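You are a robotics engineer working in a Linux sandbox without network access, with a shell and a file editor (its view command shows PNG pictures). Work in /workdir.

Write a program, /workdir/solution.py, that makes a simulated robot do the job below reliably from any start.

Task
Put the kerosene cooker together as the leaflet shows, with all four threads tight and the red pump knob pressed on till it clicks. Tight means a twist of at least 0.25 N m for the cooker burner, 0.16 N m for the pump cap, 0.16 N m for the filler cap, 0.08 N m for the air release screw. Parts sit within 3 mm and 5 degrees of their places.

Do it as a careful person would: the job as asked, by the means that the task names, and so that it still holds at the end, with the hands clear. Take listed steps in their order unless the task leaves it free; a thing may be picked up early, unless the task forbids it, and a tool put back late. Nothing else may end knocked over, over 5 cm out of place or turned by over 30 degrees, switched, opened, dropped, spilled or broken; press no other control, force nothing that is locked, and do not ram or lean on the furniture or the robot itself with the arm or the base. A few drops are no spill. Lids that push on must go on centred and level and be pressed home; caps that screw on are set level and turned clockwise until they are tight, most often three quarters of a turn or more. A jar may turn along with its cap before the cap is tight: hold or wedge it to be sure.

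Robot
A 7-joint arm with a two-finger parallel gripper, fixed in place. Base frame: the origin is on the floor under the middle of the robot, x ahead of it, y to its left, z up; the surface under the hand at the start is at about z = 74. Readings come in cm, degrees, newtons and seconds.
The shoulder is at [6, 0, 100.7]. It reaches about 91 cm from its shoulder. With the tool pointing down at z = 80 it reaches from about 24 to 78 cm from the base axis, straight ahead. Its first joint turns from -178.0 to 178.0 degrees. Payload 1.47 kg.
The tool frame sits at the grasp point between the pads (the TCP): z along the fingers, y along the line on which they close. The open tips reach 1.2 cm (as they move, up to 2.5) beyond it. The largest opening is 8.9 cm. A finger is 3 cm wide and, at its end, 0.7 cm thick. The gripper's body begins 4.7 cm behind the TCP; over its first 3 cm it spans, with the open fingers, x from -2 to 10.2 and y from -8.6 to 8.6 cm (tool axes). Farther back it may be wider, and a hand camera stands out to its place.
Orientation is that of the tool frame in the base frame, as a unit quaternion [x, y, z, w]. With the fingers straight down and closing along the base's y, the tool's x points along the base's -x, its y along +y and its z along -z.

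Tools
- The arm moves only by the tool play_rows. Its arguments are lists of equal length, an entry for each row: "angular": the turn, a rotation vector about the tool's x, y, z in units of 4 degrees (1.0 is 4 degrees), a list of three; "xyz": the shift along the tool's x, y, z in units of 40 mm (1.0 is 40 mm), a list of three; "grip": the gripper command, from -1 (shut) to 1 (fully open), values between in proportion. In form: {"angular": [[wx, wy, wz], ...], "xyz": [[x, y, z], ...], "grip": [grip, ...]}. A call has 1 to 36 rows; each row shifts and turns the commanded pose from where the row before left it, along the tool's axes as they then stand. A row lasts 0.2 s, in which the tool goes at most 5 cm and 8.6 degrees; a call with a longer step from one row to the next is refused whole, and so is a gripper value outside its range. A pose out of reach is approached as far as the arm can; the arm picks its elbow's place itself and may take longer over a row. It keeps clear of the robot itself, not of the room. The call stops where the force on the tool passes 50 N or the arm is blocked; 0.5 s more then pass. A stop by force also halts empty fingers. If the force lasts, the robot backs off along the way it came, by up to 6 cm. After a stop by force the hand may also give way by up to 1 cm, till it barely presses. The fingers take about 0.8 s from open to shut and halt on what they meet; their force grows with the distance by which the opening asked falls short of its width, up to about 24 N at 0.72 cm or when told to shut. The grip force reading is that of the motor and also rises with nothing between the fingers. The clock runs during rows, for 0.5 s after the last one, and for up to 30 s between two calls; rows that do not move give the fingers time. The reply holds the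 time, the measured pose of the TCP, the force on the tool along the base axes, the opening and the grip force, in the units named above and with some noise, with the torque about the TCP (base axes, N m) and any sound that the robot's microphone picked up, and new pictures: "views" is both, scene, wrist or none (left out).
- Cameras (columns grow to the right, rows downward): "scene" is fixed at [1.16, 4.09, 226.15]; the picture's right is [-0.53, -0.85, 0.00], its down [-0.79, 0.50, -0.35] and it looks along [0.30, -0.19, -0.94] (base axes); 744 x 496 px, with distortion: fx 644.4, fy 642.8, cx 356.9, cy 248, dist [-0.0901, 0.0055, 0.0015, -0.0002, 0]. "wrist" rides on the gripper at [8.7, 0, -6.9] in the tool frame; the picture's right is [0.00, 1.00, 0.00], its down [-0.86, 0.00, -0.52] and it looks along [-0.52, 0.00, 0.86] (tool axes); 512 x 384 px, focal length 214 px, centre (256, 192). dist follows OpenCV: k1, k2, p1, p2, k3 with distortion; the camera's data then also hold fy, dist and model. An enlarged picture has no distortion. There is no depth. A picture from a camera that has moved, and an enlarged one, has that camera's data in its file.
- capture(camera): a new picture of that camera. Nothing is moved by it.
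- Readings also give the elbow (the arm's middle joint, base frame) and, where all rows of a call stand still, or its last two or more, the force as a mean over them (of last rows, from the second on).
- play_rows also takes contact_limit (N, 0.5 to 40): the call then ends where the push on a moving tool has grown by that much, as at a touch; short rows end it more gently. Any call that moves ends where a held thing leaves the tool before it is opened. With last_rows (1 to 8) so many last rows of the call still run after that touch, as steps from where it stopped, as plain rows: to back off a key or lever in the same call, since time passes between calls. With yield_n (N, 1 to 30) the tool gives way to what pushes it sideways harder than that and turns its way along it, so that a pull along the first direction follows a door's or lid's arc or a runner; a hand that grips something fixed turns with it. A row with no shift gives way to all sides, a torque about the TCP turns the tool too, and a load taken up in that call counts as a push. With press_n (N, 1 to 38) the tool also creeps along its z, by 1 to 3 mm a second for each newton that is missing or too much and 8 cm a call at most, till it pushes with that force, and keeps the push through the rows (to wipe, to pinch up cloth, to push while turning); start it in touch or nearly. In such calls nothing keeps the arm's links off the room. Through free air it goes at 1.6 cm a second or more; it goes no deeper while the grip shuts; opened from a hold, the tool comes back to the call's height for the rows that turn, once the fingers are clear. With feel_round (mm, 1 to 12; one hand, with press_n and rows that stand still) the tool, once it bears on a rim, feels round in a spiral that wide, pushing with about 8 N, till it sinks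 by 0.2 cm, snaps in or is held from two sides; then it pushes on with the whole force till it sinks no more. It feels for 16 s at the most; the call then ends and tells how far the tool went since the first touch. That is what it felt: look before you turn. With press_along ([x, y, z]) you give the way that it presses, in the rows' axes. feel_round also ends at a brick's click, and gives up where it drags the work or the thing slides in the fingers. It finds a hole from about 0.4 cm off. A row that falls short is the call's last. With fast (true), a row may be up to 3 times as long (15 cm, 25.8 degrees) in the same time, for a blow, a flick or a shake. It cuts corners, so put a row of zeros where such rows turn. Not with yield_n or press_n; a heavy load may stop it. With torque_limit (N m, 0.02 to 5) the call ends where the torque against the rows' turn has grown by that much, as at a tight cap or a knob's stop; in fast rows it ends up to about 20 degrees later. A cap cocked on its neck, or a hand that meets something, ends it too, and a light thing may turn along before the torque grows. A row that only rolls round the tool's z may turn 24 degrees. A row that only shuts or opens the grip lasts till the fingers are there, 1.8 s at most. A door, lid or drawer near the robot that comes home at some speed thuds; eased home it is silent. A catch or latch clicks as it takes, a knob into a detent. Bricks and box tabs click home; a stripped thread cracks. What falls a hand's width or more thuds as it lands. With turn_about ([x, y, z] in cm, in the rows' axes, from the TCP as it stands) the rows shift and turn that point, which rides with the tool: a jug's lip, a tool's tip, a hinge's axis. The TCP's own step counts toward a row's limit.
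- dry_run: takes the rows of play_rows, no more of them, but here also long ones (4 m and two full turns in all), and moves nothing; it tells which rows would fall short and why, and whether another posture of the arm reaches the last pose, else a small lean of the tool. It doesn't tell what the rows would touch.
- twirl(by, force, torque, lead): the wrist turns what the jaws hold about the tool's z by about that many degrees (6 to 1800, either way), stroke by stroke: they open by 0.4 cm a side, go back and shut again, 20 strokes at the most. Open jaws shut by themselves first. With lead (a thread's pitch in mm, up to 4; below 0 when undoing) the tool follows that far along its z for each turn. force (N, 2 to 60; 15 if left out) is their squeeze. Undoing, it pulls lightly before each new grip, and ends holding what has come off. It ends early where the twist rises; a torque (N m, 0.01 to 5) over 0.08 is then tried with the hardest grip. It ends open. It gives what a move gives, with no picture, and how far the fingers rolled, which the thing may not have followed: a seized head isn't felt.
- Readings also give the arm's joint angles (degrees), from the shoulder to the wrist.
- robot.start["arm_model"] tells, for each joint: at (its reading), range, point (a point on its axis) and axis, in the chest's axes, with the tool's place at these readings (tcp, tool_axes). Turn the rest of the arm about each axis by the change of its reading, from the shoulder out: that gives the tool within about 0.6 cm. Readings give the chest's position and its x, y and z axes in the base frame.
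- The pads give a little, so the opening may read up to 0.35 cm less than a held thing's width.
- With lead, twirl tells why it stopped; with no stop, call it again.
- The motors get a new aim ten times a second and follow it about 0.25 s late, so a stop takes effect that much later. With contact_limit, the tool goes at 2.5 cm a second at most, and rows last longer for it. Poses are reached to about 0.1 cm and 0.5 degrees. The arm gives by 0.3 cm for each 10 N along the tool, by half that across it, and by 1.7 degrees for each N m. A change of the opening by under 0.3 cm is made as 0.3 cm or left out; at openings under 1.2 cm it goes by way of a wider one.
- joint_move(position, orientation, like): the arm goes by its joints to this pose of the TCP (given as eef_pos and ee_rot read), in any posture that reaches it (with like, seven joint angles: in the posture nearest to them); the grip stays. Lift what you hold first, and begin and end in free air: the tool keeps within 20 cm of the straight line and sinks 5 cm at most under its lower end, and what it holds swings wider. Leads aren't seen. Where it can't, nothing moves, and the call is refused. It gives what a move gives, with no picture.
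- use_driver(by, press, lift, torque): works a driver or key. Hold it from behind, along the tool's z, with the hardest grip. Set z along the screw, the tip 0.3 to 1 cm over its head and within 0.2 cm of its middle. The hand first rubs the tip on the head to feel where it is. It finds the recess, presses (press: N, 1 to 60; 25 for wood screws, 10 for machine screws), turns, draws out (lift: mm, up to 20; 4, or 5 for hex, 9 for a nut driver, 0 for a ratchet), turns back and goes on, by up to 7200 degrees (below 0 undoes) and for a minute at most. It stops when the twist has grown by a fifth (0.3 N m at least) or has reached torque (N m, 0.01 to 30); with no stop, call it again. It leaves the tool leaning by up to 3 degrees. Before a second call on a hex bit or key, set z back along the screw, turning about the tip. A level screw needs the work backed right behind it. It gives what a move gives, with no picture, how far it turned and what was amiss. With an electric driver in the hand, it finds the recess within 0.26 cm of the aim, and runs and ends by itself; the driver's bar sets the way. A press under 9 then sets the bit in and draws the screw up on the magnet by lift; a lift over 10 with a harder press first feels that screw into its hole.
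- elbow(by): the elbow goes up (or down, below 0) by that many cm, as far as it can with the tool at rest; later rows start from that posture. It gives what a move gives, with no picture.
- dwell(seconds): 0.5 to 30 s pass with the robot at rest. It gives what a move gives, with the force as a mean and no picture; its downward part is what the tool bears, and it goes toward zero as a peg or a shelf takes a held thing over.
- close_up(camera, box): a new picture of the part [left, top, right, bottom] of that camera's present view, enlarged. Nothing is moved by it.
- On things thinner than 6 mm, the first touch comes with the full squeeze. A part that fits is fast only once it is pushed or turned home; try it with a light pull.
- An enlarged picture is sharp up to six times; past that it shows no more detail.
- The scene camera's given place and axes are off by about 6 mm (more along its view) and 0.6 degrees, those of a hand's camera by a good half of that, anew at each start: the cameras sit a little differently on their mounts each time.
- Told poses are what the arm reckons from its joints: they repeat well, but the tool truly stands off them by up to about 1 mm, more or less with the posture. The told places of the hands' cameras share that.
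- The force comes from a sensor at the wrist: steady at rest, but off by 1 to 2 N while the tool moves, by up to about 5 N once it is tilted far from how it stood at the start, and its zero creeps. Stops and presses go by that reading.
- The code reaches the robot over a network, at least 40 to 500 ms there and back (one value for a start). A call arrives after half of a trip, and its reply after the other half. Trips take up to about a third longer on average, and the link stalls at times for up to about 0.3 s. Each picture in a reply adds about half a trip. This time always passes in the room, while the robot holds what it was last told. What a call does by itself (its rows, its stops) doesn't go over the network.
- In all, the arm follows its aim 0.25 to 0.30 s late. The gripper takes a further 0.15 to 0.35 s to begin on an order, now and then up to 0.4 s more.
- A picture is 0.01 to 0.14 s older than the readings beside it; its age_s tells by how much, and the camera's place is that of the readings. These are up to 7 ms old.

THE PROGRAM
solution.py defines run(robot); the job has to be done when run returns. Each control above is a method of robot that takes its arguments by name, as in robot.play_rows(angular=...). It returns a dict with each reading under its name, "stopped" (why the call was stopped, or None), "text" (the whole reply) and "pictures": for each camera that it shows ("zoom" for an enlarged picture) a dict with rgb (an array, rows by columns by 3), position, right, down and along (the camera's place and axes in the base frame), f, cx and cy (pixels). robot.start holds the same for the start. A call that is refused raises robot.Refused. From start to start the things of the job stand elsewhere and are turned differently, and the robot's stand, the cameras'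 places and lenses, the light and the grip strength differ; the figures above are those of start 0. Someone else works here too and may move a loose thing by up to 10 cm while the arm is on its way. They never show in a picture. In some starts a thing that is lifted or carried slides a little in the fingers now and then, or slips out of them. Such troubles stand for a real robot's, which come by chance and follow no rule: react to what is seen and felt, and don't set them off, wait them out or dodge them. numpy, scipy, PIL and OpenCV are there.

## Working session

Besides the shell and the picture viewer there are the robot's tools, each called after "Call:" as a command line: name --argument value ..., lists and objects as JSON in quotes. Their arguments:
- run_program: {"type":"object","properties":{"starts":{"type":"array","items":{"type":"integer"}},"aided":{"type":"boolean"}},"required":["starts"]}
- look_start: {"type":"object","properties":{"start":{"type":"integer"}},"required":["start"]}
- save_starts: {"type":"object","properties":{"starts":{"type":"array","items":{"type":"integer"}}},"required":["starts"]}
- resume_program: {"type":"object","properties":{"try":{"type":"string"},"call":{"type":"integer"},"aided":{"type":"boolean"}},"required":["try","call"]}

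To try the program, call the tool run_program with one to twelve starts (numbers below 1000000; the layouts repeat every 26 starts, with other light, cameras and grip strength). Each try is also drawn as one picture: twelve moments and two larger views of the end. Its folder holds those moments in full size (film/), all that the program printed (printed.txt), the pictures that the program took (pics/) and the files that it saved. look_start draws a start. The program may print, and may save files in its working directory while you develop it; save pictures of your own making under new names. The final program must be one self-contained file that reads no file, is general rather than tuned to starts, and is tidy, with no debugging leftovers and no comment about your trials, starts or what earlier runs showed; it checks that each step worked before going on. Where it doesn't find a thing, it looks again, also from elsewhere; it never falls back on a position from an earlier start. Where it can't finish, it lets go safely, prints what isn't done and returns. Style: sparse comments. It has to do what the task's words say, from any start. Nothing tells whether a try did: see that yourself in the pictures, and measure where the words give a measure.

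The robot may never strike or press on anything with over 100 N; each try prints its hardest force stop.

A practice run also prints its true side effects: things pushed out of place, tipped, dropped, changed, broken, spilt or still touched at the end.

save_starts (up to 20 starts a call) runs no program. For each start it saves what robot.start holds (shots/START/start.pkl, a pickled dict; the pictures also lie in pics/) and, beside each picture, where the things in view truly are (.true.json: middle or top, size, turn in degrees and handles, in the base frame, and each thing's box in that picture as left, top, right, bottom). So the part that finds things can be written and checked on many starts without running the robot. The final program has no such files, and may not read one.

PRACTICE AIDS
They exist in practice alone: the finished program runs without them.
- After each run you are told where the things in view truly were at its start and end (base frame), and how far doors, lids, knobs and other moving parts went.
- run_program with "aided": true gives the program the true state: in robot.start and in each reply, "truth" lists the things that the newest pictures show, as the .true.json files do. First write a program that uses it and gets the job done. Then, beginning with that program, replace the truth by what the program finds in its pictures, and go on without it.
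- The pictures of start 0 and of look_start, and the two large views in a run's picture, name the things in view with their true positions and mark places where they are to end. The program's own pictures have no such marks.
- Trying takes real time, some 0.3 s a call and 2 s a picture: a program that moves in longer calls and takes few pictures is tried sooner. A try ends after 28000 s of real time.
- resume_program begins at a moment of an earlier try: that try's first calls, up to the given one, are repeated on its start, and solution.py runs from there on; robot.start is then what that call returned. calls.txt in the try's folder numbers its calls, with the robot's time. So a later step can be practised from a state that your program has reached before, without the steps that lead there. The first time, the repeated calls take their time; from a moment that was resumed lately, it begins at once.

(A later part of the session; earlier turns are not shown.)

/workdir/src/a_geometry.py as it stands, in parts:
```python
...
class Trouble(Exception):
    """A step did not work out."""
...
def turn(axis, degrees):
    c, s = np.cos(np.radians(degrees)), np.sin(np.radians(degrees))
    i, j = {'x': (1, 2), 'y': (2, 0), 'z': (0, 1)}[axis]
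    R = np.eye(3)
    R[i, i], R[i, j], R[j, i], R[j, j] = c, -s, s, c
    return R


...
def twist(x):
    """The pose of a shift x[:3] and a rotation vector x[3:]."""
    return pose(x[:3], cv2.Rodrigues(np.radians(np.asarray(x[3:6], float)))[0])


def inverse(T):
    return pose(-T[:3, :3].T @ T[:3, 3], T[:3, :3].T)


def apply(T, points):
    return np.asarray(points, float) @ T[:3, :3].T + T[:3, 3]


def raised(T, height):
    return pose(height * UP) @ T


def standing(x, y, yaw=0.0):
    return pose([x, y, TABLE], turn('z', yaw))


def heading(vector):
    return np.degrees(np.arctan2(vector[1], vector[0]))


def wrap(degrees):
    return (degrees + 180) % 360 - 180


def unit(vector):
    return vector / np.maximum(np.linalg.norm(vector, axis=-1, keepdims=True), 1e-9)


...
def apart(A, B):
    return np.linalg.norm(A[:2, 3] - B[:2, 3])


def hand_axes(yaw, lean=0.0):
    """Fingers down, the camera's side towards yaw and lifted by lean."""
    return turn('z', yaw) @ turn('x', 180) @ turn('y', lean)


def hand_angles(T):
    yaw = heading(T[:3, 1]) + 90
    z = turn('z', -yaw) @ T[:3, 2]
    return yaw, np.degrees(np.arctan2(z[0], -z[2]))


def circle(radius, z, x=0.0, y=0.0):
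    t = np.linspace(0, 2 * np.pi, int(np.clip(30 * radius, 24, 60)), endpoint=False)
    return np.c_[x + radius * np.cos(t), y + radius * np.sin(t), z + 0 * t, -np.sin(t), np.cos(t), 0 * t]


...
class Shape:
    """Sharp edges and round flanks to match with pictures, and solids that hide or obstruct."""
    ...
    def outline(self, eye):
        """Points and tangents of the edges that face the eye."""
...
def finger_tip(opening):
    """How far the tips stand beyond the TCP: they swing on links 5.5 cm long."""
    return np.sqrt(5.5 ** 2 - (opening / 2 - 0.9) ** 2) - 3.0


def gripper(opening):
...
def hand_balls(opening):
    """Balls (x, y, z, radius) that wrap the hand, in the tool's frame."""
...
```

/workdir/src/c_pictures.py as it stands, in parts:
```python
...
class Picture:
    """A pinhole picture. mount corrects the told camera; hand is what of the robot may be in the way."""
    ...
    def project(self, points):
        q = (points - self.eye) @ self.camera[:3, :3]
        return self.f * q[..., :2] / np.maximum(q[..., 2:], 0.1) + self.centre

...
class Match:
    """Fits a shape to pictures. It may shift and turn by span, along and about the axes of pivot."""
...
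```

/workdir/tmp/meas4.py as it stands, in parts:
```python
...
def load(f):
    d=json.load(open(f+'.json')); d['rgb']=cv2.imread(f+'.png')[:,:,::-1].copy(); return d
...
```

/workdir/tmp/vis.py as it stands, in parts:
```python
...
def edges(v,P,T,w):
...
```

```bash
cd /workdir; cat > src/d_arm.py <<'E'

# ---------------------------------------------------------------- the arm

CAMERA = pose([8.675, 0, -6.995], np.array([[0, 1, 0], [-0.8558, 0, -0.5173], [-0.5173, 0, 0.8558]]).T)
WIDEST = 8.89


def between(A, B, step=4.0, angle=8.0):
    """Evenly spaced poses from A (left out) to B."""
    shift, spin = B[:3, 3] - A[:3, 3], Rotation.from_matrix(A[:3, :3].T @ B[:3, :3]).as_rotvec(degrees=True)
    n = int(max(1, np.ceil(np.linalg.norm(shift) / step), np.ceil(np.linalg.norm(spin) / angle)))
    return [pose(shift * i / n) @ A @ twist(np.r_[0, 0, 0, spin * i / n]) for i in range(1, n + 1)]


class Arm:
    def __init__(self, robot):
        self.robot, self.state = robot, robot.start
        self.grip, self.resting = 1.0, False
        self.mount = np.zeros(6)
        self.lens = robot.start['pictures']['wrist']
        model = robot.start['arm_model']
        chest = pose(robot.start['chest position'], np.array(robot.start['chest axes']).T)
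        self.zero, self.limits = np.array(model['at']), np.array(model['range'])
        self.pivots, self.axes = apply(chest, model['point']), unit(np.array(model['axis']) @ chest[:3, :3].T)
        self.tool = chest @ pose(model['tcp'], np.array(model['tool_axes']).T)
        self.shoulder = self.pivots[1]

    @property
    def pose(self):
        return pose(self.state['eef_pos'], Rotation.from_quat(self.state['ee_rot']).as_matrix())

    @property
    def opening(self):
        return self.state['opening']

    def polar(self, T):
        """Bearing, distance and height of the tool, its yaw from the bearing, and its lean."""
        out = T[:3, 3] - self.shoulder
        yaw, lean = hand_angles(T)
        return np.array([heading(out), np.hypot(out[0], out[1]), T[2, 3], wrap(yaw - heading(out)), lean])

    def from_polar(self, bearing, distance, height, yaw, lean):
        x, y, _ = self.shoulder + turn('z', bearing) @ [distance, 0, 0]
        return pose([x, y, height], hand_axes(bearing + yaw, lean))

    def slack(self, T):
        """By how much the pose lies within the arm's reach."""
        wrist = T[:3, 3] - 24.67 * T[:3, 2] - self.shoulder
        along = wrist @ T[:3, 2]
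        stretch = np.hypot(along, np.linalg.norm(wrist - along * T[:3, 2]) - 7.6)
        return min(64.9 - stretch, stretch - 18, np.hypot(wrist[0], wrist[1]) - 18)

    def links(self, joints):
        """The tool's pose, and each joint's point and axis."""
        T, points, axes = np.eye(4), [], []
        for point, axis, angle in zip(self.pivots, self.axes, joints - self.zero):
            points.append(apply(T, point))
            axes.append(T[:3, :3] @ axis)
            T = T @ pose(point) @ twist(np.r_[0, 0, 0, axis * angle]) @ pose(-point)
        return T @ self.tool, np.array(points), np.array(axes)

    def posture(self, T):
        """Joint angles for the pose with the elbow up, or None."""
        bearing, _, _, yaw, _ = self.polar(T)
        joints = np.array([bearing, 17, 0, 86, 0, 69, -yaw])
        for i in range(50):
            now, points, axes = self.links(joints)
            error = np.r_[T[:3, 3] - now[:3, 3], 20 * cv2.Rodrigues(T[:3, :3] @ now[:3, :3].T)[0].ravel()]
            if i >= 12 and np.linalg.norm(error) < 0.02:
                return joints
            J = np.vstack([np.cross(axes, now[:3, 3] - points).T, 20 * axes.T])
            upright = np.array([0, 0, 1, 0, 0.25, 0, 0]) * (i < 12)
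            step = np.linalg.solve(J.T @ J + np.diag(upright + 0.5), J.T @ error - upright * np.radians(joints))
            joints = joints + np.degrees(step) * min(1, 0.35 / (np.abs(step).max() + 1e-9))
            joints = np.clip(joints, self.limits[:, 0] + 4, self.limits[:, 1] - 4)
        return None

    def call(self, name, **arguments):
        self.state = getattr(self.robot, name)(**arguments)
        self.resting = name == 'dwell'
        return self.state

    def rest(self):
        if not self.resting:
            self.call('dwell', seconds=0.5)

    def follow(self, poses, **options):
        """Plays the poses as rows; returns why it stopped, or None."""
        for first in range(0, len(poses), 36):
            path = [poses[first - 1] if first else self.pose] + poses[first:first + 36]
            steps = [inverse(A) @ B for A, B in zip(path, path[1:])]
            reply = self.call(
                'play_rows', xyz=[(s[:3, 3] / 4).tolist() for s in steps], grip=[self.grip] * len(steps),
                angular=[(Rotation.from_matrix(s[:3, :3]).as_rotvec(degrees=True) / 4).tolist() for s in steps],
                **options)
            if reply['stopped']:
                return reply['stopped']
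        return None

    def move(self, goal, step=3.0, **options):
        return self.follow(between(self.pose, goal, step), **options)

    def rise(self, height, step=2.0):
        return self.move(raised(self.pose, height), step)

    def settle(self, goal, point=(0, 0, 0), within=0.035):
        """Nudges the tool until the point that rides with it is right over its goal: the joints stick."""
        for _ in range(5):
            self.rest()
            error = apply(goal, point) - apply(self.pose, point)
            if np.hypot(error[0], error[1]) < within:
                return
            self.move(pose(error * [0.7, 0.7, 0]) @ self.pose)

    def open(self, width):
        self.grip = float(np.clip(2 * width / WIDEST - 1, -1, 1))
        self.call('play_rows', angular=[[0, 0, 0]], xyz=[[0, 0, 0]], grip=[self.grip])

    def straighten(self, goal):
        """Brings the elbow back up if it has wandered."""
        joints = self.posture(goal)
        if joints is not None and np.abs(joints - self.state['joint angles']).max() > 25:
            try:
                self.call('joint_move', position=goal[:3, 3].tolist(), like=joints.tolist(),
                          orientation=Rotation.from_matrix(goal[:3, :3]).as_quat().tolist())
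            except self.robot.Refused:
                pass

    def snap(self, window):
        self.rest()
        data = dict(self.robot.close_up(camera='wrist', box=[float(b) for b in window])['pictures']['zoom'])
        tool = np.array([data['right'], data['down'], data['along']]).T @ CAMERA[:3, :3].T
        data['position'] = self.pose[:3, 3] + tool @ CAMERA[:3, 3]
        return Picture(data, self.mount, gripper(self.opening).at(self.pose))

    def look(self, points, margin):
        """A close-up round the points, or None if they are out of view."""
        q = apply(inverse(self.pose @ CAMERA @ twist(self.mount)), np.reshape(points, (-1, 3)))
        if q[:, 2].min() < 2:
            return None
        size = np.array(self.lens['rgb'].shape[1::-1])
        uv = self.lens['f'] * q[:, :2] / q[:, 2:] + [self.lens['cx'], self.lens['cy']]
        pad = (self.lens['f'] * margin * np.linalg.norm(q, axis=1) / q[:, 2] ** 2)[:, None]
        low, high = np.clip((uv - pad).min(0), 0, size), np.clip((uv + pad).max(0), 0, size)
        if not ((uv.mean(0) > 0) & (uv.mean(0) < size)).all():
            return None
        half = size / 2 * np.clip(((high - low) / size).max(), 1 / 6, 1)
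        middle = np.clip((low + high) / 2, half, size - half)
        return self.snap(np.clip(np.r_[middle - half, middle + half], 0, np.r_[size, size]))

E
cat > src/e_job.py <<'E'

# ---------------------------------------------------------------- the job

class Part:
    """width and low: where the fingers take it; seat: its foot's place on the body; entry: how far above that
    it first meets anything; mark: the name of what it goes on."""

    def __init__(self, name, shape, width, low, seat, entry, mark, torque=None):
        self.name, self.shape, self.width, self.low = name, shape, width, low
        self.seat, self.entry, self.mark, self.torque = pose(seat), entry, mark, torque
        self.radius = np.hypot(*shape.edges[:, :2].T).max()
        self.height = shape.edges[:, 2].max()

    def grasp(self, yaw, lean):
        """The tool's pose in the part's frame, with the fingers' lowest corner at low."""
        R, aside = hand_axes(yaw, lean), -0.9 * np.clip(lean / 20, -1, 1)
        height = self.low + (1.45 - abs(aside)) * abs(np.sin(np.radians(lean)))
        return pose(height * UP - R @ [aside, 0, finger_tip(self.width)], R)

    def balls(self):
        """Balls that wrap it, in its own frame."""
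        if self.radius > 5:
            return np.array([(*(turn('z', a) @ [7.5, y, 1]), 1.4) for a in (0, 90, 180, 270)
                             for y in np.arange(-7.5, 7, 2.5)])
        r = min(self.radius, 1.0)
        ring = [turn('z', a) @ [self.radius - r, 0, 0] for a in range(0, 360, 45 if self.radius > 1 else 360)]
        return np.array([(x, y, z, 1.2 * r) for x, y, _ in ring for z in np.arange(0.5 * r, self.height, 1.2)])


PARTS = [
    Part('spirit cup', CUP, 5.4, 0.25, (0, 0, 5.2), 1.7, 'stud'),
    Part('burner', BURNER, 4.6, 4.5, (0, 0, 5.48), 1.4, 'stud', 0.25),
    Part('inner cap', INNER_CAP, 2.4, 1.4, (0, 0, 10.0), 1.3, 'burner'),
    Part('outer cap', OUTER_CAP, 3.8, 1.5, (0, 0, 10.0), 2.6, 'burner'),
    Part('wind ring', WIND_RING, 5.56, 0.8, (0, 0, 9.8), 3.4, 'outer cap'),
    *[Part(f'leg {i + 1}', LEG, 1.2, 10.3, (*s, 1.0), 4.2, f'socket {i + 1}') for i, s in enumerate(SOCKETS)],
    Part('pan support', PAN_SUPPORT, 0.5, 0.55, (0, 0, 13.8), 1.4, 'legs'),
    Part('air screw', AIR_SCREW, 0.5, 1.3, (*VALVE, 11.1), 1.1, 'valve', 0.08),
    Part('filler cap', FILLER_CAP, 3.2, 0.25, (*FILLER, 10.8), 1.3, 'filler', 0.16),
    Part('plunger', PLUNGER, 0.6, 7.7, (*PUMP, 5.0), 7.2, 'pump'),
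    Part('pump cap', PUMP_CAP, 3.2, 0.25, (*PUMP, 11.0), 3.8, 'plunger', 0.16),
    Part('knob', KNOB, 2.6, 0.3, (*PUMP, 13.5), 1.3, 'plunger'),
]
PART = {part.name: part for part in PARTS}
SHAPES = {'body': BODY, 'holder': HOLDER, 'block': BLOCK, 'leaflet': LEAFLET, **{p.name: p.shape for p in PARTS}}
MARKS = dict(zip(['stud', 'valve', 'filler', 'pump', 'socket 1', 'socket 2', 'socket 3', 'socket 4'], FITTINGS))
LEANS = (0, 8, 15, 22, 28, 34, -8, -16)
YAWS = np.arange(-150, 151, 15)


class Job:
    def __init__(self, robot):
        self.arm = Arm(robot)
        self.where = {}
        self.fitted = []
        self.load = None

    # ---- room to move

    def scenery(self, *left_out):
        return sum((SHAPES[name].at(T) for name, T in self.where.items() if name not in left_out), Shape())

    def room(self, poses, balls, scenery):
        """The least gap between the scenery and the balls, for each pose of the tool."""
        points = np.array([apply(T, balls[:, :3]) for T in poses])
        return (scenery.distance(points) - balls[:, 3]).min(1)

    def best_grasp(self, part, T, lean, spare, heights, yaws=None):
        """The best way round to hold the part standing at T, as (worth, the tool's pose)."""
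        bearing = heading(T[:3, 3] - self.arm.shoulder)
        if part.shape is PAN_SUPPORT:
            tools = [T @ pose(R=turn('z', a)) @ pose([4.85, 0, 0]) @ part.grasp(yaw, lean)
                     for a in (0, 90, 180, 270) for yaw in yaws or (0, 180)]
        else:
            tools = [pose(T[:3, 3]) @ part.grasp(yaw, lean) for yaw in yaws or bearing + YAWS]
        tools = [G for G in tools if abs(self.arm.polar(G)[3]) < 160
                 and min(self.arm.slack(raised(G, h)) for h in heights) > 0.7]
        if not tools:
            return -np.inf, None
        balls, scenery = hand_balls(part.width + spare), self.scenery(part.name, *self.beneath(part, T))
        gaps = np.min([self.room([raised(G, h) for G in tools], balls, scenery) for h in (0, 1.5, 3, 5, 8, 12)], 0)
        worth = [2 * min(gap, 0.3) + min(gap, 1.5) - abs(self.arm.polar(G)[3]) / 300 - abs(lean) / 15
                 + 0.3 * min(3, min(self.arm.slack(raised(G, h)) for h in heights)) for gap, G in zip(gaps, tools)]
        return max(worth), tools[int(np.argmax(worth))]

    def beneath(self, part, T):
        """The fitted parts that this one nests with: its grasp is made to clear them."""
        return [name for name in self.fitted if apart(self.where[name], T) < 1 and name != 'pan support']

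    def plan(self, part, seat):
        """The tool's poses at the part and at its seat, with the same grasp."""
        best = None
        for lean in LEANS:
            worth, take = self.best_grasp(part, self.where[part.name], lean, 2.0, (0, 9))
            if take is None:
                continue
            yaws = None
            if part.shape is PAN_SUPPORT:
                yaws = [0 if take[:3, 0] @ (take - self.where[part.name])[:3, 3] > 0 else 180]
            more, put = self.best_grasp(part, seat, lean, 1.2, (0, part.entry + 5), yaws)
            if put is not None and (best is None or worth + more > best[0]):
                best = worth + more, take, put
            if best and best[0] > 5:
                break
        if best is None:
            raise Trouble(f'the {part.name} is out of reach')
        return best[1:]

    def route(self, goal):
        """Up, round the shoulder and down: the lowest such way that is clear."""
        arm = self.arm
        a, b = arm.polar(arm.pose), arm.polar(goal)
        balls, scenery = hand_balls(arm.opening), self.scenery()
        if self.load:
            part, held = self.load
            balls = np.vstack([balls, np.c_[apply(held, part.balls()[:, :3]), part.balls()[:, 3]]])
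            scenery = self.scenery(part.name)
        best = None
        for height, inward in itertools.product(np.arange(max(a[2], b[2]), 123, 2.0), (0, 8, 16)):
            length = np.hypot(np.radians(b[0] - a[0]) * max(a[1], b[1]), b[1] - a[1]) + 2 * inward
            n = int(max(1, np.ceil(length / 2.8), np.ceil((abs(b[0] - a[0] + b[3] - a[3]) + abs(b[4] - a[4])) / 7.5)))
            way = []
            for t in np.linspace(0, 1, n + 1):
                bearing, distance, _, yaw, lean = a + t * (b - a)
                T = arm.from_polar(bearing, distance - inward * np.sin(np.pi * t), height, yaw, lean)
                way.append(T)
            for i in range(1, n):
                while arm.slack(way[i]) < 0.5 and arm.polar(way[i])[1] > 45:
                    way[i] = arm.from_polar(*(arm.polar(way[i]) - [0, 0.7, 0, 0, 0]))
            gap = self.room(way, balls, scenery)
            worth = min(gap.min(), 1.8) + 5 * min(0, min(arm.slack(T) for T in way) - 0.3)
            if best is None or worth > best[0] + 0.1:
                best = worth, way
            if worth >= 1.8:
                break
        stops = [arm.pose] + best[1] + [goal]
        return [T for A, B in zip(stops, stops[1:]) for T in between(A, B)]

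    def travel(self, goal):
        stop = self.arm.follow(self.route(goal))
        if stop:
            raise Trouble(f'stopped on the way: {stop}')
        self.arm.straighten(goal)
        if np.abs(self.arm.pose - goal).max() > 0.25:
            self.arm.move(goal)

    # ---- looking

    def sight(self, name, shape, T, span, pivot=None, left_out=()):
        """Takes a close-up of the shape and fits it."""
        picture = self.arm.look(apply(T, shape.edges[:, :3]), 0.3 + max(span[:2]))
        if picture is None:
            return Match([], shape, T, span, pivot)
        return locate([picture], shape, T, span, pivot, self.scenery(name, *left_out))

    def calibrate(self):
        arm, body, pictures = self.arm, self.where['body'], []
        bearing, distance = arm.polar(body @ pose([5, 0, 0]))[:2]
        for yaw in (0, -115, 115):
            self.travel(arm.from_polar(bearing, np.clip(distance, 35, 60), TABLE + 30, yaw, 0))
            for fitting in FITTINGS:
                picture = arm.look(apply(body, fitting[1]), 3.2)
                if picture is not None:
                    pictures.append((picture, fitting))
        arm.mount, self.where['body'] = calibrate(pictures, body)

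    def in_hand(self, part):
        """Looks at how the part sits between the fingers."""
        arm = self.arm
        arm.rest()
        pad = arm.pose @ pose([0, 0, finger_tip(part.width) - 0.7])
        match = self.sight(part.name, part.shape, arm.pose @ self.load[1], [0.8, 0.08, 1.2, 0, 12, 0], pad)
        self.load = part, inverse(arm.pose) @ match.pose
        return match

    def aim(self, part):
        """Looks at what the part goes on, and gives its seat."""
        body = self.where['body']
        if part.mark in MARKS:
            shape, (x, y, _) = MARKS[part.mark]
            T, name = body @ pose([x, y, 0]), 'body'
        else:
            shape, T, name = SHAPES[part.mark], self.where[part.mark], part.mark
        self.where[part.name] = self.arm.pose @ self.load[1]
        match = self.sight(name, shape, T, [1, 1, 0, 0, 0, 0])
        return pose(np.r_[match.x[:2], 0]) @ pose(np.r_[T[:2, 3] - (body @ part.seat)[:2, 3], 0]) @ body @ part.seat

    # ---- handling

    def pick(self, part, take):
        arm = self.arm
        grasp = inverse(pose(self.where[part.name][:3, 3])) @ take
        arm.open(min(WIDEST, part.width + 2.0))
        self.travel(raised(take, max(7, part.height - part.low + 2)))
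        match = self.sight(part.name, part.shape, self.where[part.name], [1.2, 1.2, 0, 0, 0, 0])
        self.where[part.name] = match.pose
        take = pose(match.pose[:3, 3]) @ grasp
        arm.move(raised(take, part.height - part.low + 0.7))
        arm.settle(take, within=0.06)
        arm.move(take, 0.4, contact_limit=6)
        arm.open(0)
        self.load = part, inverse(arm.pose) @ match.pose
        arm.rise(5, 1.0)

    def goal_for(self, part, seat):
        """The tool's pose that stands the held part on its seat."""
        T = self.arm.pose @ self.load[1]
        level = Rotation.align_vectors([UP], [T[:3, 2]])[0].as_matrix()
        return pose(seat[:3, 3], level @ T[:3, :3]) @ inverse(self.load[1])

E
cat > build.sh <<'E'
#!/bin/sh
cd /workdir; cat src/[a-z]_*.py $1 > solution.py; python3 -m py_compile solution.py
E
chmod +x build.sh; cat > tmp/devlib.py <<'E'

# ======== dev only
import pickle, os
TRUE = {'spirit cup':'spirit cup','cooker burner':'burner','inner burner cap':'inner cap','outer burner cap':'outer cap','wind ring':'wind ring','pan support':'pan support','air release screw':'air screw','filler cap':'filler cap','pump plunger':'plunger','pump cap':'pump cap','pump knob':'knob','wooden leg holder':'holder','kerosene cooker body':'body'}
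def from_truth(job, truth):
    n=0
    for t in truth:
        T=standing(*t['centre'][:2],t['yaw']); name=TRUE.get(t['name'])
        if t['name']=='cooker leg': n+=1; job.where[f'leg {n}']=raised(T,.6)
        elif name=='body': job.where[name]=T@pose([-6.78,.14,0])
        elif name=='plunger': job.where[name]=raised(T,.6); job.where['block']=T
        elif name=='air screw': job.where[name]=T@SCREW_LYING
        elif name: job.where[name]=T
LOG=open('log.txt','w'); COUNT=[0]; NCALL=[0]
def log(*a): print(*[np.round(x,2).tolist() if isinstance(x,np.ndarray) else round(float(x),2) if isinstance(x,(float,np.floating)) else x for x in a],file=LOG,flush=True)
_call=Arm.call
def call(self,name,**k):
    r=_call(self,name,**k); NCALL[0]+=1
    extra=[l for l in r['text'].split('\n') if l.split(':')[0] not in('clock','eef_pos','ee_rot','wrist_force','moment','opening','finger_force','joint angles','elbow','chest position','chest axes',"joints allow a turn about the tool's z of")]
    if name!='dwell' or 1: log('    .',r['clock'],name,len(k.get('xyz',[])) or '',{a:b for a,b in k.items() if a not in('xyz','angular','grip','position','orientation','like','seconds')} or '',r['eef_pos'],'F',r['wrist_force'],'M',r['moment'],'o',r['opening'],r['finger_force'],'q',[round(x) for x in r['joint angles']] if len(k.get('xyz',[]))>8 and len(k)==3 or name in('joint_move','twirl') else '',r['stopped'] or '',extra or '')
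    return r
Arm.call=call
_locate=locate
def locate(pictures,shape,T,span,pivot=None,others=Shape()):
    m=_locate(pictures,shape,T,span,pivot,others); COUNT[0]+=1
    name=[k for k,v in {**SHAPES,**{a:b[0] for a,b in MARKS.items()}}.items() if v is shape] or ['?']
    log('  fit',COUNT[0],name[0],'score',m.score,'x',m.x,'at',m.pose[:3,3])
    for j,p in enumerate(pictures[:4]):
        im=p.rgb[:,:,::-1].copy()
        for u in p.project(apply(m.pose,p.outline(shape,m.pose,others)[:,:3])): cv2.circle(im,tuple(np.round(u).astype(int)),1,(255,255,0),-1)
        cv2.imwrite(f'f{COUNT[0]:03d}_{j}_{name[0].replace(" ","")}.jpg',im)
    pickle.dump(([(p.rgb,p.f,p.centre,p.told,p.camera,p.hand.solids) for p in pictures],name[0],T,span,pivot,others.solids,m.pose,(shape.edges,shape.solids,shape.flanks)),open(f'f{COUNT[0]:03d}.pkl','wb'))
    return m
E
cat > tmp/exp1.py <<'E'
def run(robot):
    job=Job(robot); arm=job.arm
    arm.open(8.89); arm.move(pose([0,0,108-arm.pose[2,3]])@arm.pose)
    job.where={}
    job.travel(arm.from_polar(0,45,115,0,0))
    from_truth(job,robot.capture(camera='wrist')['truth'])
    from_truth(job,robot.start['truth']) if len(job.where)<19 else 0
    log(sorted(job.where))
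    job.where['leaflet']=standing(72,-6,0)
    job.calibrate(); log('mount',arm.mount,job.where['body'][:3,3])
    for part in PARTS[:9]:
        log('==',part.name)
        take,put=job.plan(part,job.where['body']@part.seat); log('plan',arm.polar(take),arm.polar(put))
        job.pick(part,take)
        job.in_hand(part)
        job.travel(raised(put,part.entry+max(4.5,2.2+1.6*part.radius)))
        job.in_hand(part); seat=job.aim(part); goal=job.goal_for(part,seat); foot=job.load[1][:3,3]
        arm.move(raised(goal,part.entry+0.5)); arm.settle(goal,foot)
        log('before',apply(arm.pose,foot)-seat[:3,3])
        arm.move(raised(goal,-1.0),0.12,contact_limit=5); arm.rest()
        log('after',apply(arm.pose,foot)-seat[:3,3])
        job.in_hand(part); log('after, seen',(arm.pose@job.load[1])[:3,3]-seat[:3,3])
        if part.torque:
            for i in range(2):
                arm.call('twirl',by=1440,force=20,torque=0.33,lead=1.0)
                if 'no stop' not in arm.state['text']: break
        job.where[part.name]=arm.pose@job.load[1]; job.load=None; job.fitted.append(part.name)
        arm.open(part.width+1.4); arm.rise(6)
        m=job.sight(part.name,part.shape,pose(job.where[part.name][:3,3]),[.5,.5,.6,0,0,0],left_out=job.beneath(part,seat)); job.where[part.name]=m.pose
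        log('seen',m.pose[:3,3]-seat[:3,3])
E
cat tmp/devlib.py tmp/exp1.py > tmp/d.py; ./build.sh tmp/d.py
```

```text
(no output)
```

Call:
run_program --starts '[4]' --aided true

```text
start 4: the program ran to its end; ended at 486 s after 315 calls; force stops 0; side effects: none; picture: runs/008_start4/film.png
truly, at the start (base frame, cm): kerosene cooker body middle [49.1, -1.7, 80.1], turned -85.0 degrees; spirit cup middle [51.7, 44.7, 74.7], turned 56.0 degrees; inner burner cap middle [30.2, 31.3, 75.2], turned -7.0 degrees; outer burner cap middle [33.8, -3.0, 75.6], turned -61.0 degrees; wind ring middle [38.3, 31.7, 75.3], turned -106.0 degrees; cooker leg middle [49.4, 36.1, 81.6], turned -92.0 degrees; cooker leg middle [49.2, 30.8, 81.6], turned -92.0 degrees; cooker leg middle [49.0, 25.4, 81.6], turned -92.0 degrees; cooker leg middle [48.8, 20.1, 81.6], turned -92.0 degrees; pan support middle [54.6, -35.5, 75.0], turned 178.0 degrees; pump plunger middle [39.8, -25.6, 79.5], turned -123.0 degrees; cooker burner middle [63.7, 37.2, 76.9], turned 97.0 degrees; pump cap middle [28.8, -21.5, 74.7], turned 158.0 degrees; pump knob middle [32.5, -43.6, 75.0], turned -6.0 degrees; filler cap middle [40.1, -55.8, 74.8], turned 152.0 degrees; air release screw middle [38.3, -36.2, 74.7], turned -90.0 degrees
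truly, at the end (base frame, cm): kerosene cooker body middle [49.1, -1.7, 80.1], turned -85.0 degrees; spirit cup middle [52.2, 9.2, 74.7], turned -116.0 degrees; inner burner cap middle [50.3, 3.1, 77.7], turned -54.0 degrees; outer burner cap middle [53.8, 7.5, 77.2], turned -88.0 degrees; wind ring middle [48.6, 5.3, 78.1], turned -158.0 degrees; cooker leg middle [44.6, 14.7, 81.0], turned -111.0 degrees; cooker leg middle [56.9, 11.0, 77.0], turned -96.0 degrees; cooker leg middle [42.5, -1.5, 77.5], turned -97.0 degrees; cooker leg middle [53.5, -3.5, 76.9], turned -106.0 degrees; pan support middle [54.6, -35.5, 75.0], turned 178.0 degrees; pump plunger middle [39.8, -25.6, 79.5], turned -123.0 degrees; cooker burner middle [52.9, 1.6, 76.6], turned -84.0 degrees; pump cap middle [28.8, -21.5, 74.7], turned 158.0 degrees; pump knob middle [32.5, -43.6, 75.0], turned -6.0 degrees; filler cap middle [40.1, -55.8, 74.8], turned 152.0 degrees; air release screw middle [38.3, -36.2, 74.7], turned -90.0 degrees
```

```bash
cd /workdir; r=$(ls -d runs/* | tail -1); echo $r; grep -v "dwell" $r/log.txt | cut -c1-260 | head -90
```

```text
runs/008_start4
    . 0.8 play_rows 1  [45.31, -16.47, 103.88] F [0.0, -0.1, -0.1] M [0.02, 0.01, 0.0] o 8.89 0.1 q   ['mean force: [0.0, -0.12, -0.07]']
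    . 1.9 play_rows 2  [45.31, -16.5, 107.96] F [0.0, -0.2, -0.4] M [0.03, 0.0, -0.01] o 8.89 0.1 q   
    . 8.3 play_rows 28  [50.98, 0.06, 115.09] F [-0.1, 0.0, 0.3] M [0.01, -0.03, 0.0] o 8.89 0.0 q [-22, -3, 21, 90, 1, 93, -1]  
['air screw', 'block', 'body', 'burner', 'filler cap', 'inner cap', 'knob', 'leg 1', 'leg 2', 'leg 3', 'leg 4', 'outer cap', 'pan support', 'plunger', 'pump cap', 'spirit cup', 'wind ring']
    . 10.2 play_rows 5  [49.13, 0.12, 104.02] F [-0.2, -0.2, 0.4] M [0.04, -0.03, 0.0] o 8.89 0.0 q   
    . 17.7 play_rows 18  [49.19, 0.05, 103.9] F [-0.4, -0.5, -0.4] M [0.07, -0.06, -0.01] o 8.89 0.0 q [-33, -11, 30, 115, 6, 74, 110]  
    . 19.3 joint_move   [49.06, 0.11, 104.03] F [-0.1, 0.1, 0.0] M [-0.02, -0.01, -0.01] o 8.89 0.0 q [0, -9, 0, 115, 0, 74, 115]  
    . 29.6 play_rows 33  [49.08, 0.1, 103.95] F [0.0, 0.1, -0.3] M [-0.01, 0.0, 0.0] o 8.89 0.0 q [15, -10, -14, 115, -2, 74, -113]  
mount [2.51, 0.4, 0.69, -0.06, -9.63, 15.32] [50.17, 4.93, 74.0]
== spirit cup
plan [44.38, 63.92, 76.45, 0.0, 0.0] [6.38, 44.43, 81.65, 0.0, 0.0]
    . 37.7 play_rows 1  [49.06, 0.12, 103.98] F [0.2, 0.2, -0.1] M [-0.02, 0.02, 0.0] o 7.42 0.0 q   ['mean force: [0.28, 0.11, -0.11]']
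    . 44.0 play_rows 27  [51.6, 44.64, 83.46] F [-0.3, -0.1, -0.4] M [0.01, -0.04, 0.0] o 7.42 0.1 q [45, 40, -1, 81, 1, 58, -1]  
  fit 1 spirit cup score 0.72 x [0.08, -0.02, 0.0, 0.0, 0.0, 0.0] at [51.78, 44.68, 74.0]
    . 47.0 play_rows 2  [51.74, 44.74, 78.3] F [0.1, 0.1, 0.2] M [0.0, -0.01, 0.0] o 7.42 0.1 q   
    . 49.8 play_rows 5 {'contact_limit': 6} [51.75, 44.71, 76.4] F [-0.2, 0.0, 0.1] M [0.01, -0.04, 0.0] o 7.42 0.1 q   
    . 51.7 play_rows 1  [51.75, 44.71, 76.43] F [-0.4, 0.1, 0.1] M [-0.01, -0.06, 0.0] o 5.4 27.8 q   ['mean force: [-0.24, 0.01, 0.22]']
    . 53.4 play_rows 5  [51.77, 44.68, 81.45] F [0.0, -0.4, -0.5] M [0.06, 0.01, 0.0] o 5.4 28.0 q   
  fit 2 spirit cup score 0.67 x [0.04, -0.03, -0.05, 0.0, 0.08, 0.0] at [51.8, 44.71, 79.03]
    . 61.1 play_rows 21  [50.32, 4.94, 89.9] F [0.2, -0.2, -0.4] M [0.03, 0.02, 0.0] o 5.4 27.7 q [24, 0, -18, 129, 0, 51, 0]  
  fit 3 spirit cup score 0.66 x [-0.01, -0.0, 0.01, 0.0, 0.07, 0.0] at [50.37, 4.94, 87.53]
  fit 4 stud score 0.36 x [-1.12, 0.58, 0.0, 0.0, 0.0, 0.0] at [49.05, 5.51, 74.0]
    . 64.9 play_rows 3  [48.97, 5.51, 83.78] F [0.3, -0.3, -0.1] M [0.05, 0.03, 0.0] o 5.4 28.3 q   
    . 67.7 play_rows 1  [48.98, 5.5, 83.81] F [0.1, -0.4, -0.2] M [0.06, 0.01, 0.0] o 5.4 27.7 q   
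    . 69.8 play_rows 1  [48.98, 5.5, 83.81] F [0.1, -0.4, -0.2] M [0.06, 0.01, 0.0] o 5.4 28.3 q   
    . 71.9 play_rows 1  [49.08, 5.52, 83.78] F [0.1, -0.3, 0.1] M [0.04, 0.01, 0.0] o 5.4 27.6 q   
    . 73.9 play_rows 1  [49.07, 5.52, 83.78] F [0.0, -0.3, -0.1] M [0.03, 0.0, 0.0] o 5.4 27.7 q   
    . 76.0 play_rows 1  [48.94, 5.4, 83.79] F [0.1, -0.3, -0.5] M [0.04, 0.01, 0.0] o 5.4 27.6 q   
before [-0.09, -0.1, 2.2]
    . 78.3 play_rows 27 {'contact_limit': 5} [48.98, 5.43, 83.28] F [-0.2, -0.1, 0.5] M [0.01, 0.0, 0.0] o 5.4 27.9 q  stopped in row 8: the force on the tool changed by as much as was asked; the commanded pose now lies on the row's line, as far along as the t
after [-0.03, -0.07, 1.69]
  fit 5 spirit cup score 0.65 x [-0.01, -0.0, 0.02, 0.0, -0.79, 0.0] at [49.0, 5.43, 80.88]
after, seen [-0.05, -0.07, 1.68]
    . 81.6 play_rows 1  [49.0, 5.43, 83.27] F [0.0, 0.0, 0.2] M [0.01, 0.0, 0.01] o 6.77 0.0 q   ['mean force: [0.01, -0.02, 0.19]']
    . 83.0 play_rows 3  [48.91, 5.42, 89.23] F [-0.1, 0.0, -0.1] M [0.01, -0.02, -0.01] o 6.77 0.0 q   
  fit 6 spirit cup score 0.08 x [-0.36, -0.37, 0.46, 0.0, 0.0, 0.0] at [48.64, 5.06, 81.34]
seen [-0.41, -0.45, 2.14]
== burner
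plan [32.82, 68.65, 80.82, 0.0, 0.0] [6.38, 44.43, 86.3, 0.0, 0.0]
    . 85.8 play_rows 1  [48.92, 5.42, 89.24] F [-0.1, 0.0, 0.0] M [0.01, -0.02, -0.01] o 6.77 0.2 q   ['mean force: [-0.1, -0.05, -0.04]']
    . 89.9 play_rows 17  [63.83, 37.31, 87.83] F [0.4, 0.0, 0.6] M [0.0, 0.05, -0.01] o 6.77 0.0 q [34, 52, -3, 54, 2, 74, -1]  
  fit 7 burner score 0.73 x [0.08, 0.07, 0.0, 0.0, 0.0, 0.0] at [63.78, 37.27, 74.0]
    . 92.9 play_rows 2  [63.78, 37.23, 82.92] F [-0.7, 0.2, 0.9] M [-0.01, -0.11, -0.01] o 6.77 0.0 q   
    . 95.0 play_rows 1  [63.76, 37.3, 82.78] F [-0.1, 0.0, 0.3] M [0.0, -0.01, 0.01] o 6.77 0.1 q   
    . 97.9 play_rows 5 {'contact_limit': 6} [63.79, 37.33, 80.78] F [-0.3, -0.1, 0.1] M [0.02, -0.06, 0.0] o 6.77 0.0 q   
    . 99.9 play_rows 1  [63.8, 37.32, 80.81] F [-0.5, -0.3, 0.3] M [0.04, -0.07, 0.0] o 4.61 27.1 q   ['mean force: [-0.35, -0.26, 0.17]']
    . 101.6 play_rows 5  [63.79, 37.21, 85.8] F [-0.4, -0.2, -1.0] M [0.03, -0.07, -0.01] o 4.61 28.0 q   
  fit 8 burner score 0.69 x [-0.02, -0.04, -0.05, 0.0, -0.04, 0.0] at [63.76, 37.19, 79.06]
    . 108.3 play_rows 19  [50.22, 4.89, 94.51] F [0.2, -0.3, -1.2] M [0.05, 0.03, 0.01] o 4.61 27.3 q [22, -4, -15, 124, -1, 59, 1]  
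  fit 9 burner score 0.67 x [-0.03, -0.01, 0.05, 0.0, -1.2, 0.0] at [50.06, 4.96, 87.69]
  fit 10 stud score 0.25 x [0.58, -0.35, 0.0, 0.0, 0.0, 0.0] at [50.75, 4.58, 74.0]
    . 112.1 play_rows 3  [50.82, 4.47, 88.2] F [0.4, -0.2, -1.1] M [0.02, 0.03, 0.0] o 4.61 27.5 q   
    . 114.2 play_rows 1  [50.82, 4.59, 88.15] F [-0.1, 0.1, -1.3] M [0.0, -0.02, 0.0] o 4.61 27.7 q   
before [-0.0, 0.03, 1.87]
    . 120.4 play_rows 24 {'contact_limit': 5} [50.82, 4.59, 85.98] F [0.2, -0.1, 0.6] M [0.02, 0.0, 0.0] o 4.61 28.1 q  stopped in row 22: the force on the tool changed by as much as was asked; the commanded pose now lies on the row's line, as far along as the
after [0.01, 0.02, -0.31]
  fit 11 burner score 0.65 x [0.02, 0.01, -0.03, 0.0, 0.77, 0.0] at [50.85, 4.61, 79.21]
after, seen [0.1, 0.02, -0.27]
    . 145.1 twirl  {'by': 1440, 'force': 20, 'torque': 0.33, 'lead': 1.0} [50.82, 4.65, 85.65] F [0.2, -0.3, -0.2] M [0.05, 0.03, 0.0] o 0.0 23.0 q [16, 5, -10, 132, 1, 42, -21] the grip shut on nothing ['mean force: [0.25, -0.28, -0.32]', 'fingers rolled: 160
    . 146.8 play_rows 1  [50.81, 4.65, 85.65] F [0.3, -0.3, -0.3] M [0.04, 0.03, 0.0] o 5.98 0.1 q   ['mean force: [0.23, -0.26, -0.31]']
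    . 148.1 play_rows 3  [50.72, 4.62, 91.68] F [-0.1, -0.1, 0.0] M [0.02, -0.01, 0.0] o 5.98 0.1 q   
  fit 12 burner score 0.18 x [0.13, -0.14, -0.45, 0.0, 0.0, 0.0] at [51.01, 4.5, 78.42]
seen [0.26, -0.09, -1.06]
== inner cap
plan [52.31, 39.56, 77.89, 0.0, 0.0] [6.38, 44.43, 87.89, 0.0, 0.0]
    . 151.8 play_rows 1  [50.76, 4.63, 91.68] F [0.1, 0.0, 0.0] M [0.01, 0.01, -0.01] o 4.36 0.0 q   ['mean force: [0.13, -0.07, -0.09]']
    . 155.9 play_rows 17  [30.22, 31.39, 84.94] F [0.3, -0.1, 0.3] M [0.02, 0.04, 0.0] o 4.36 0.1 q [37, -3, 16, 142, 1, 41, -1]  
  fit 13 inner cap score 0.76 x [0.04, 0.01, 0.0, 0.0, 0.0, 0.0] at [30.24, 31.31, 74.0]
    . 158.7 play_rows 2  [30.31, 31.3, 79.66] F [0.2, 0.1, -0.1] M [-0.01, 0.02, 0.0] o 4.36 0.1 q   
    . 160.8 play_rows 1  [30.17, 31.29, 79.68] F [0.4, 0.0, -0.1] M [0.01, 0.06, 0.0] o 4.36 0.1 q   
    . 162.8 play_rows 1  [30.31, 31.36, 79.68] F [0.4, 0.1, 0.4] M [0.0, 0.05, 0.0] o 4.36 0.1 q   
    . 164.9 play_rows 1  [30.17, 31.3, 79.71] F [0.1, -0.3, 0.3] M [0.05, 0.0, 0.0] o 4.36 0.0 q   
    . 166.9 play_rows 1  [30.29, 31.28, 79.67] F [0.1, -0.1, 0.2] M [0.03, 0.01, -0.01] o 4.36 0.0 q   
    . 169.0 play_rows 1  [30.18, 31.31, 79.68] F [0.1, 0.0, -0.1] M [0.0, 0.01, -0.01] o 4.36 0.0 q   
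    . 170.7 play_rows 5 {'contact_limit': 6} [30.29, 31.38, 77.89] F [-0.1, -0.3, 0.0] M [0.05, -0.03, 0.0] o 4.36 0.0 q   
    . 172.2 play_rows 1  [30.29, 31.39, 77.9] F [-0.1, -0.4, -0.1] M [0.07, -0.03, 0.01] o 2.41 28.3 q   ['mean force: [-0.09, -0.33, -0.07]']
    . 173.9 play_rows 5  [30.26, 31.29, 82.88] F [-0.2, -0.4, 0.0] M [0.05, -0.04, 0.0] o 2.41 28.5 q   
  fit 14 inner cap score 0.63 x [-0.01, -0.04, 0.01, 0.0, -0.63, 0.0] at [30.14, 31.21, 78.95]
    . 179.8 play_rows 17  [50.22, 4.89, 93.6] F [-0.2, 0.1, -0.5] M [-0.02, -0.03, 0.0] o 2.41 27.8 q [12, -3, -6, 125, 0, 58, 0]  
  fit 15 inner cap score 0.64 x [-0.01, 0.0, 0.01, 0.0, 0.18, 0.0] at [50.07, 4.94, 89.69]
  fit 16 burner score 0.14 x [-0.65, -1.06, 0.0, 0.0, 0.0, 0.0] at [50.37, 3.44, 78.42]
    . 183.7 play_rows 2  [50.48, 3.43, 89.72] F [-0.2, -0.5, -0.3] M [0.07, -0.04, 0.0] o 2.41 27.8 q   
before [0.0, 0.02, 1.83]
    . 190.4 play_rows 24 {'contact_limit': 5} [50.47, 3.46, 86.87] F [-0.3, 0.0, 0.0] M [0.0, -0.04, 0.01] o 2.41 28.0 q   
after [0.02, 0.07, -1.05]
  fit 17 inner cap score 0.63 x [-0.03, -0.01, 0.03, 0.0, -0.34, 0.0] at [50.34, 3.51, 82.93]
after, seen [-0.02, 0.07, -1.07]
    . 194.0 play_rows 1  [50.48, 3.47, 86.87] F [-0.3, -0.2, 0.1] M [0.03, -0.05, 0.01] o 3.82 0.0 q   ['mean force: [-0.27, -0.12, 0.1]']
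    . 195.3 play_rows 3  [50.46, 3.44, 92.82] F [0.2, 0.2, 0.0] M [-0.03, 0.03, 0.0] o 3.82 0.1 q   
  fit 18 inner cap score 0.22 x [-0.07, -0.54, 0.74, 0.0, 0.0, 0.0] at [50.28, 2.98, 83.66]
```

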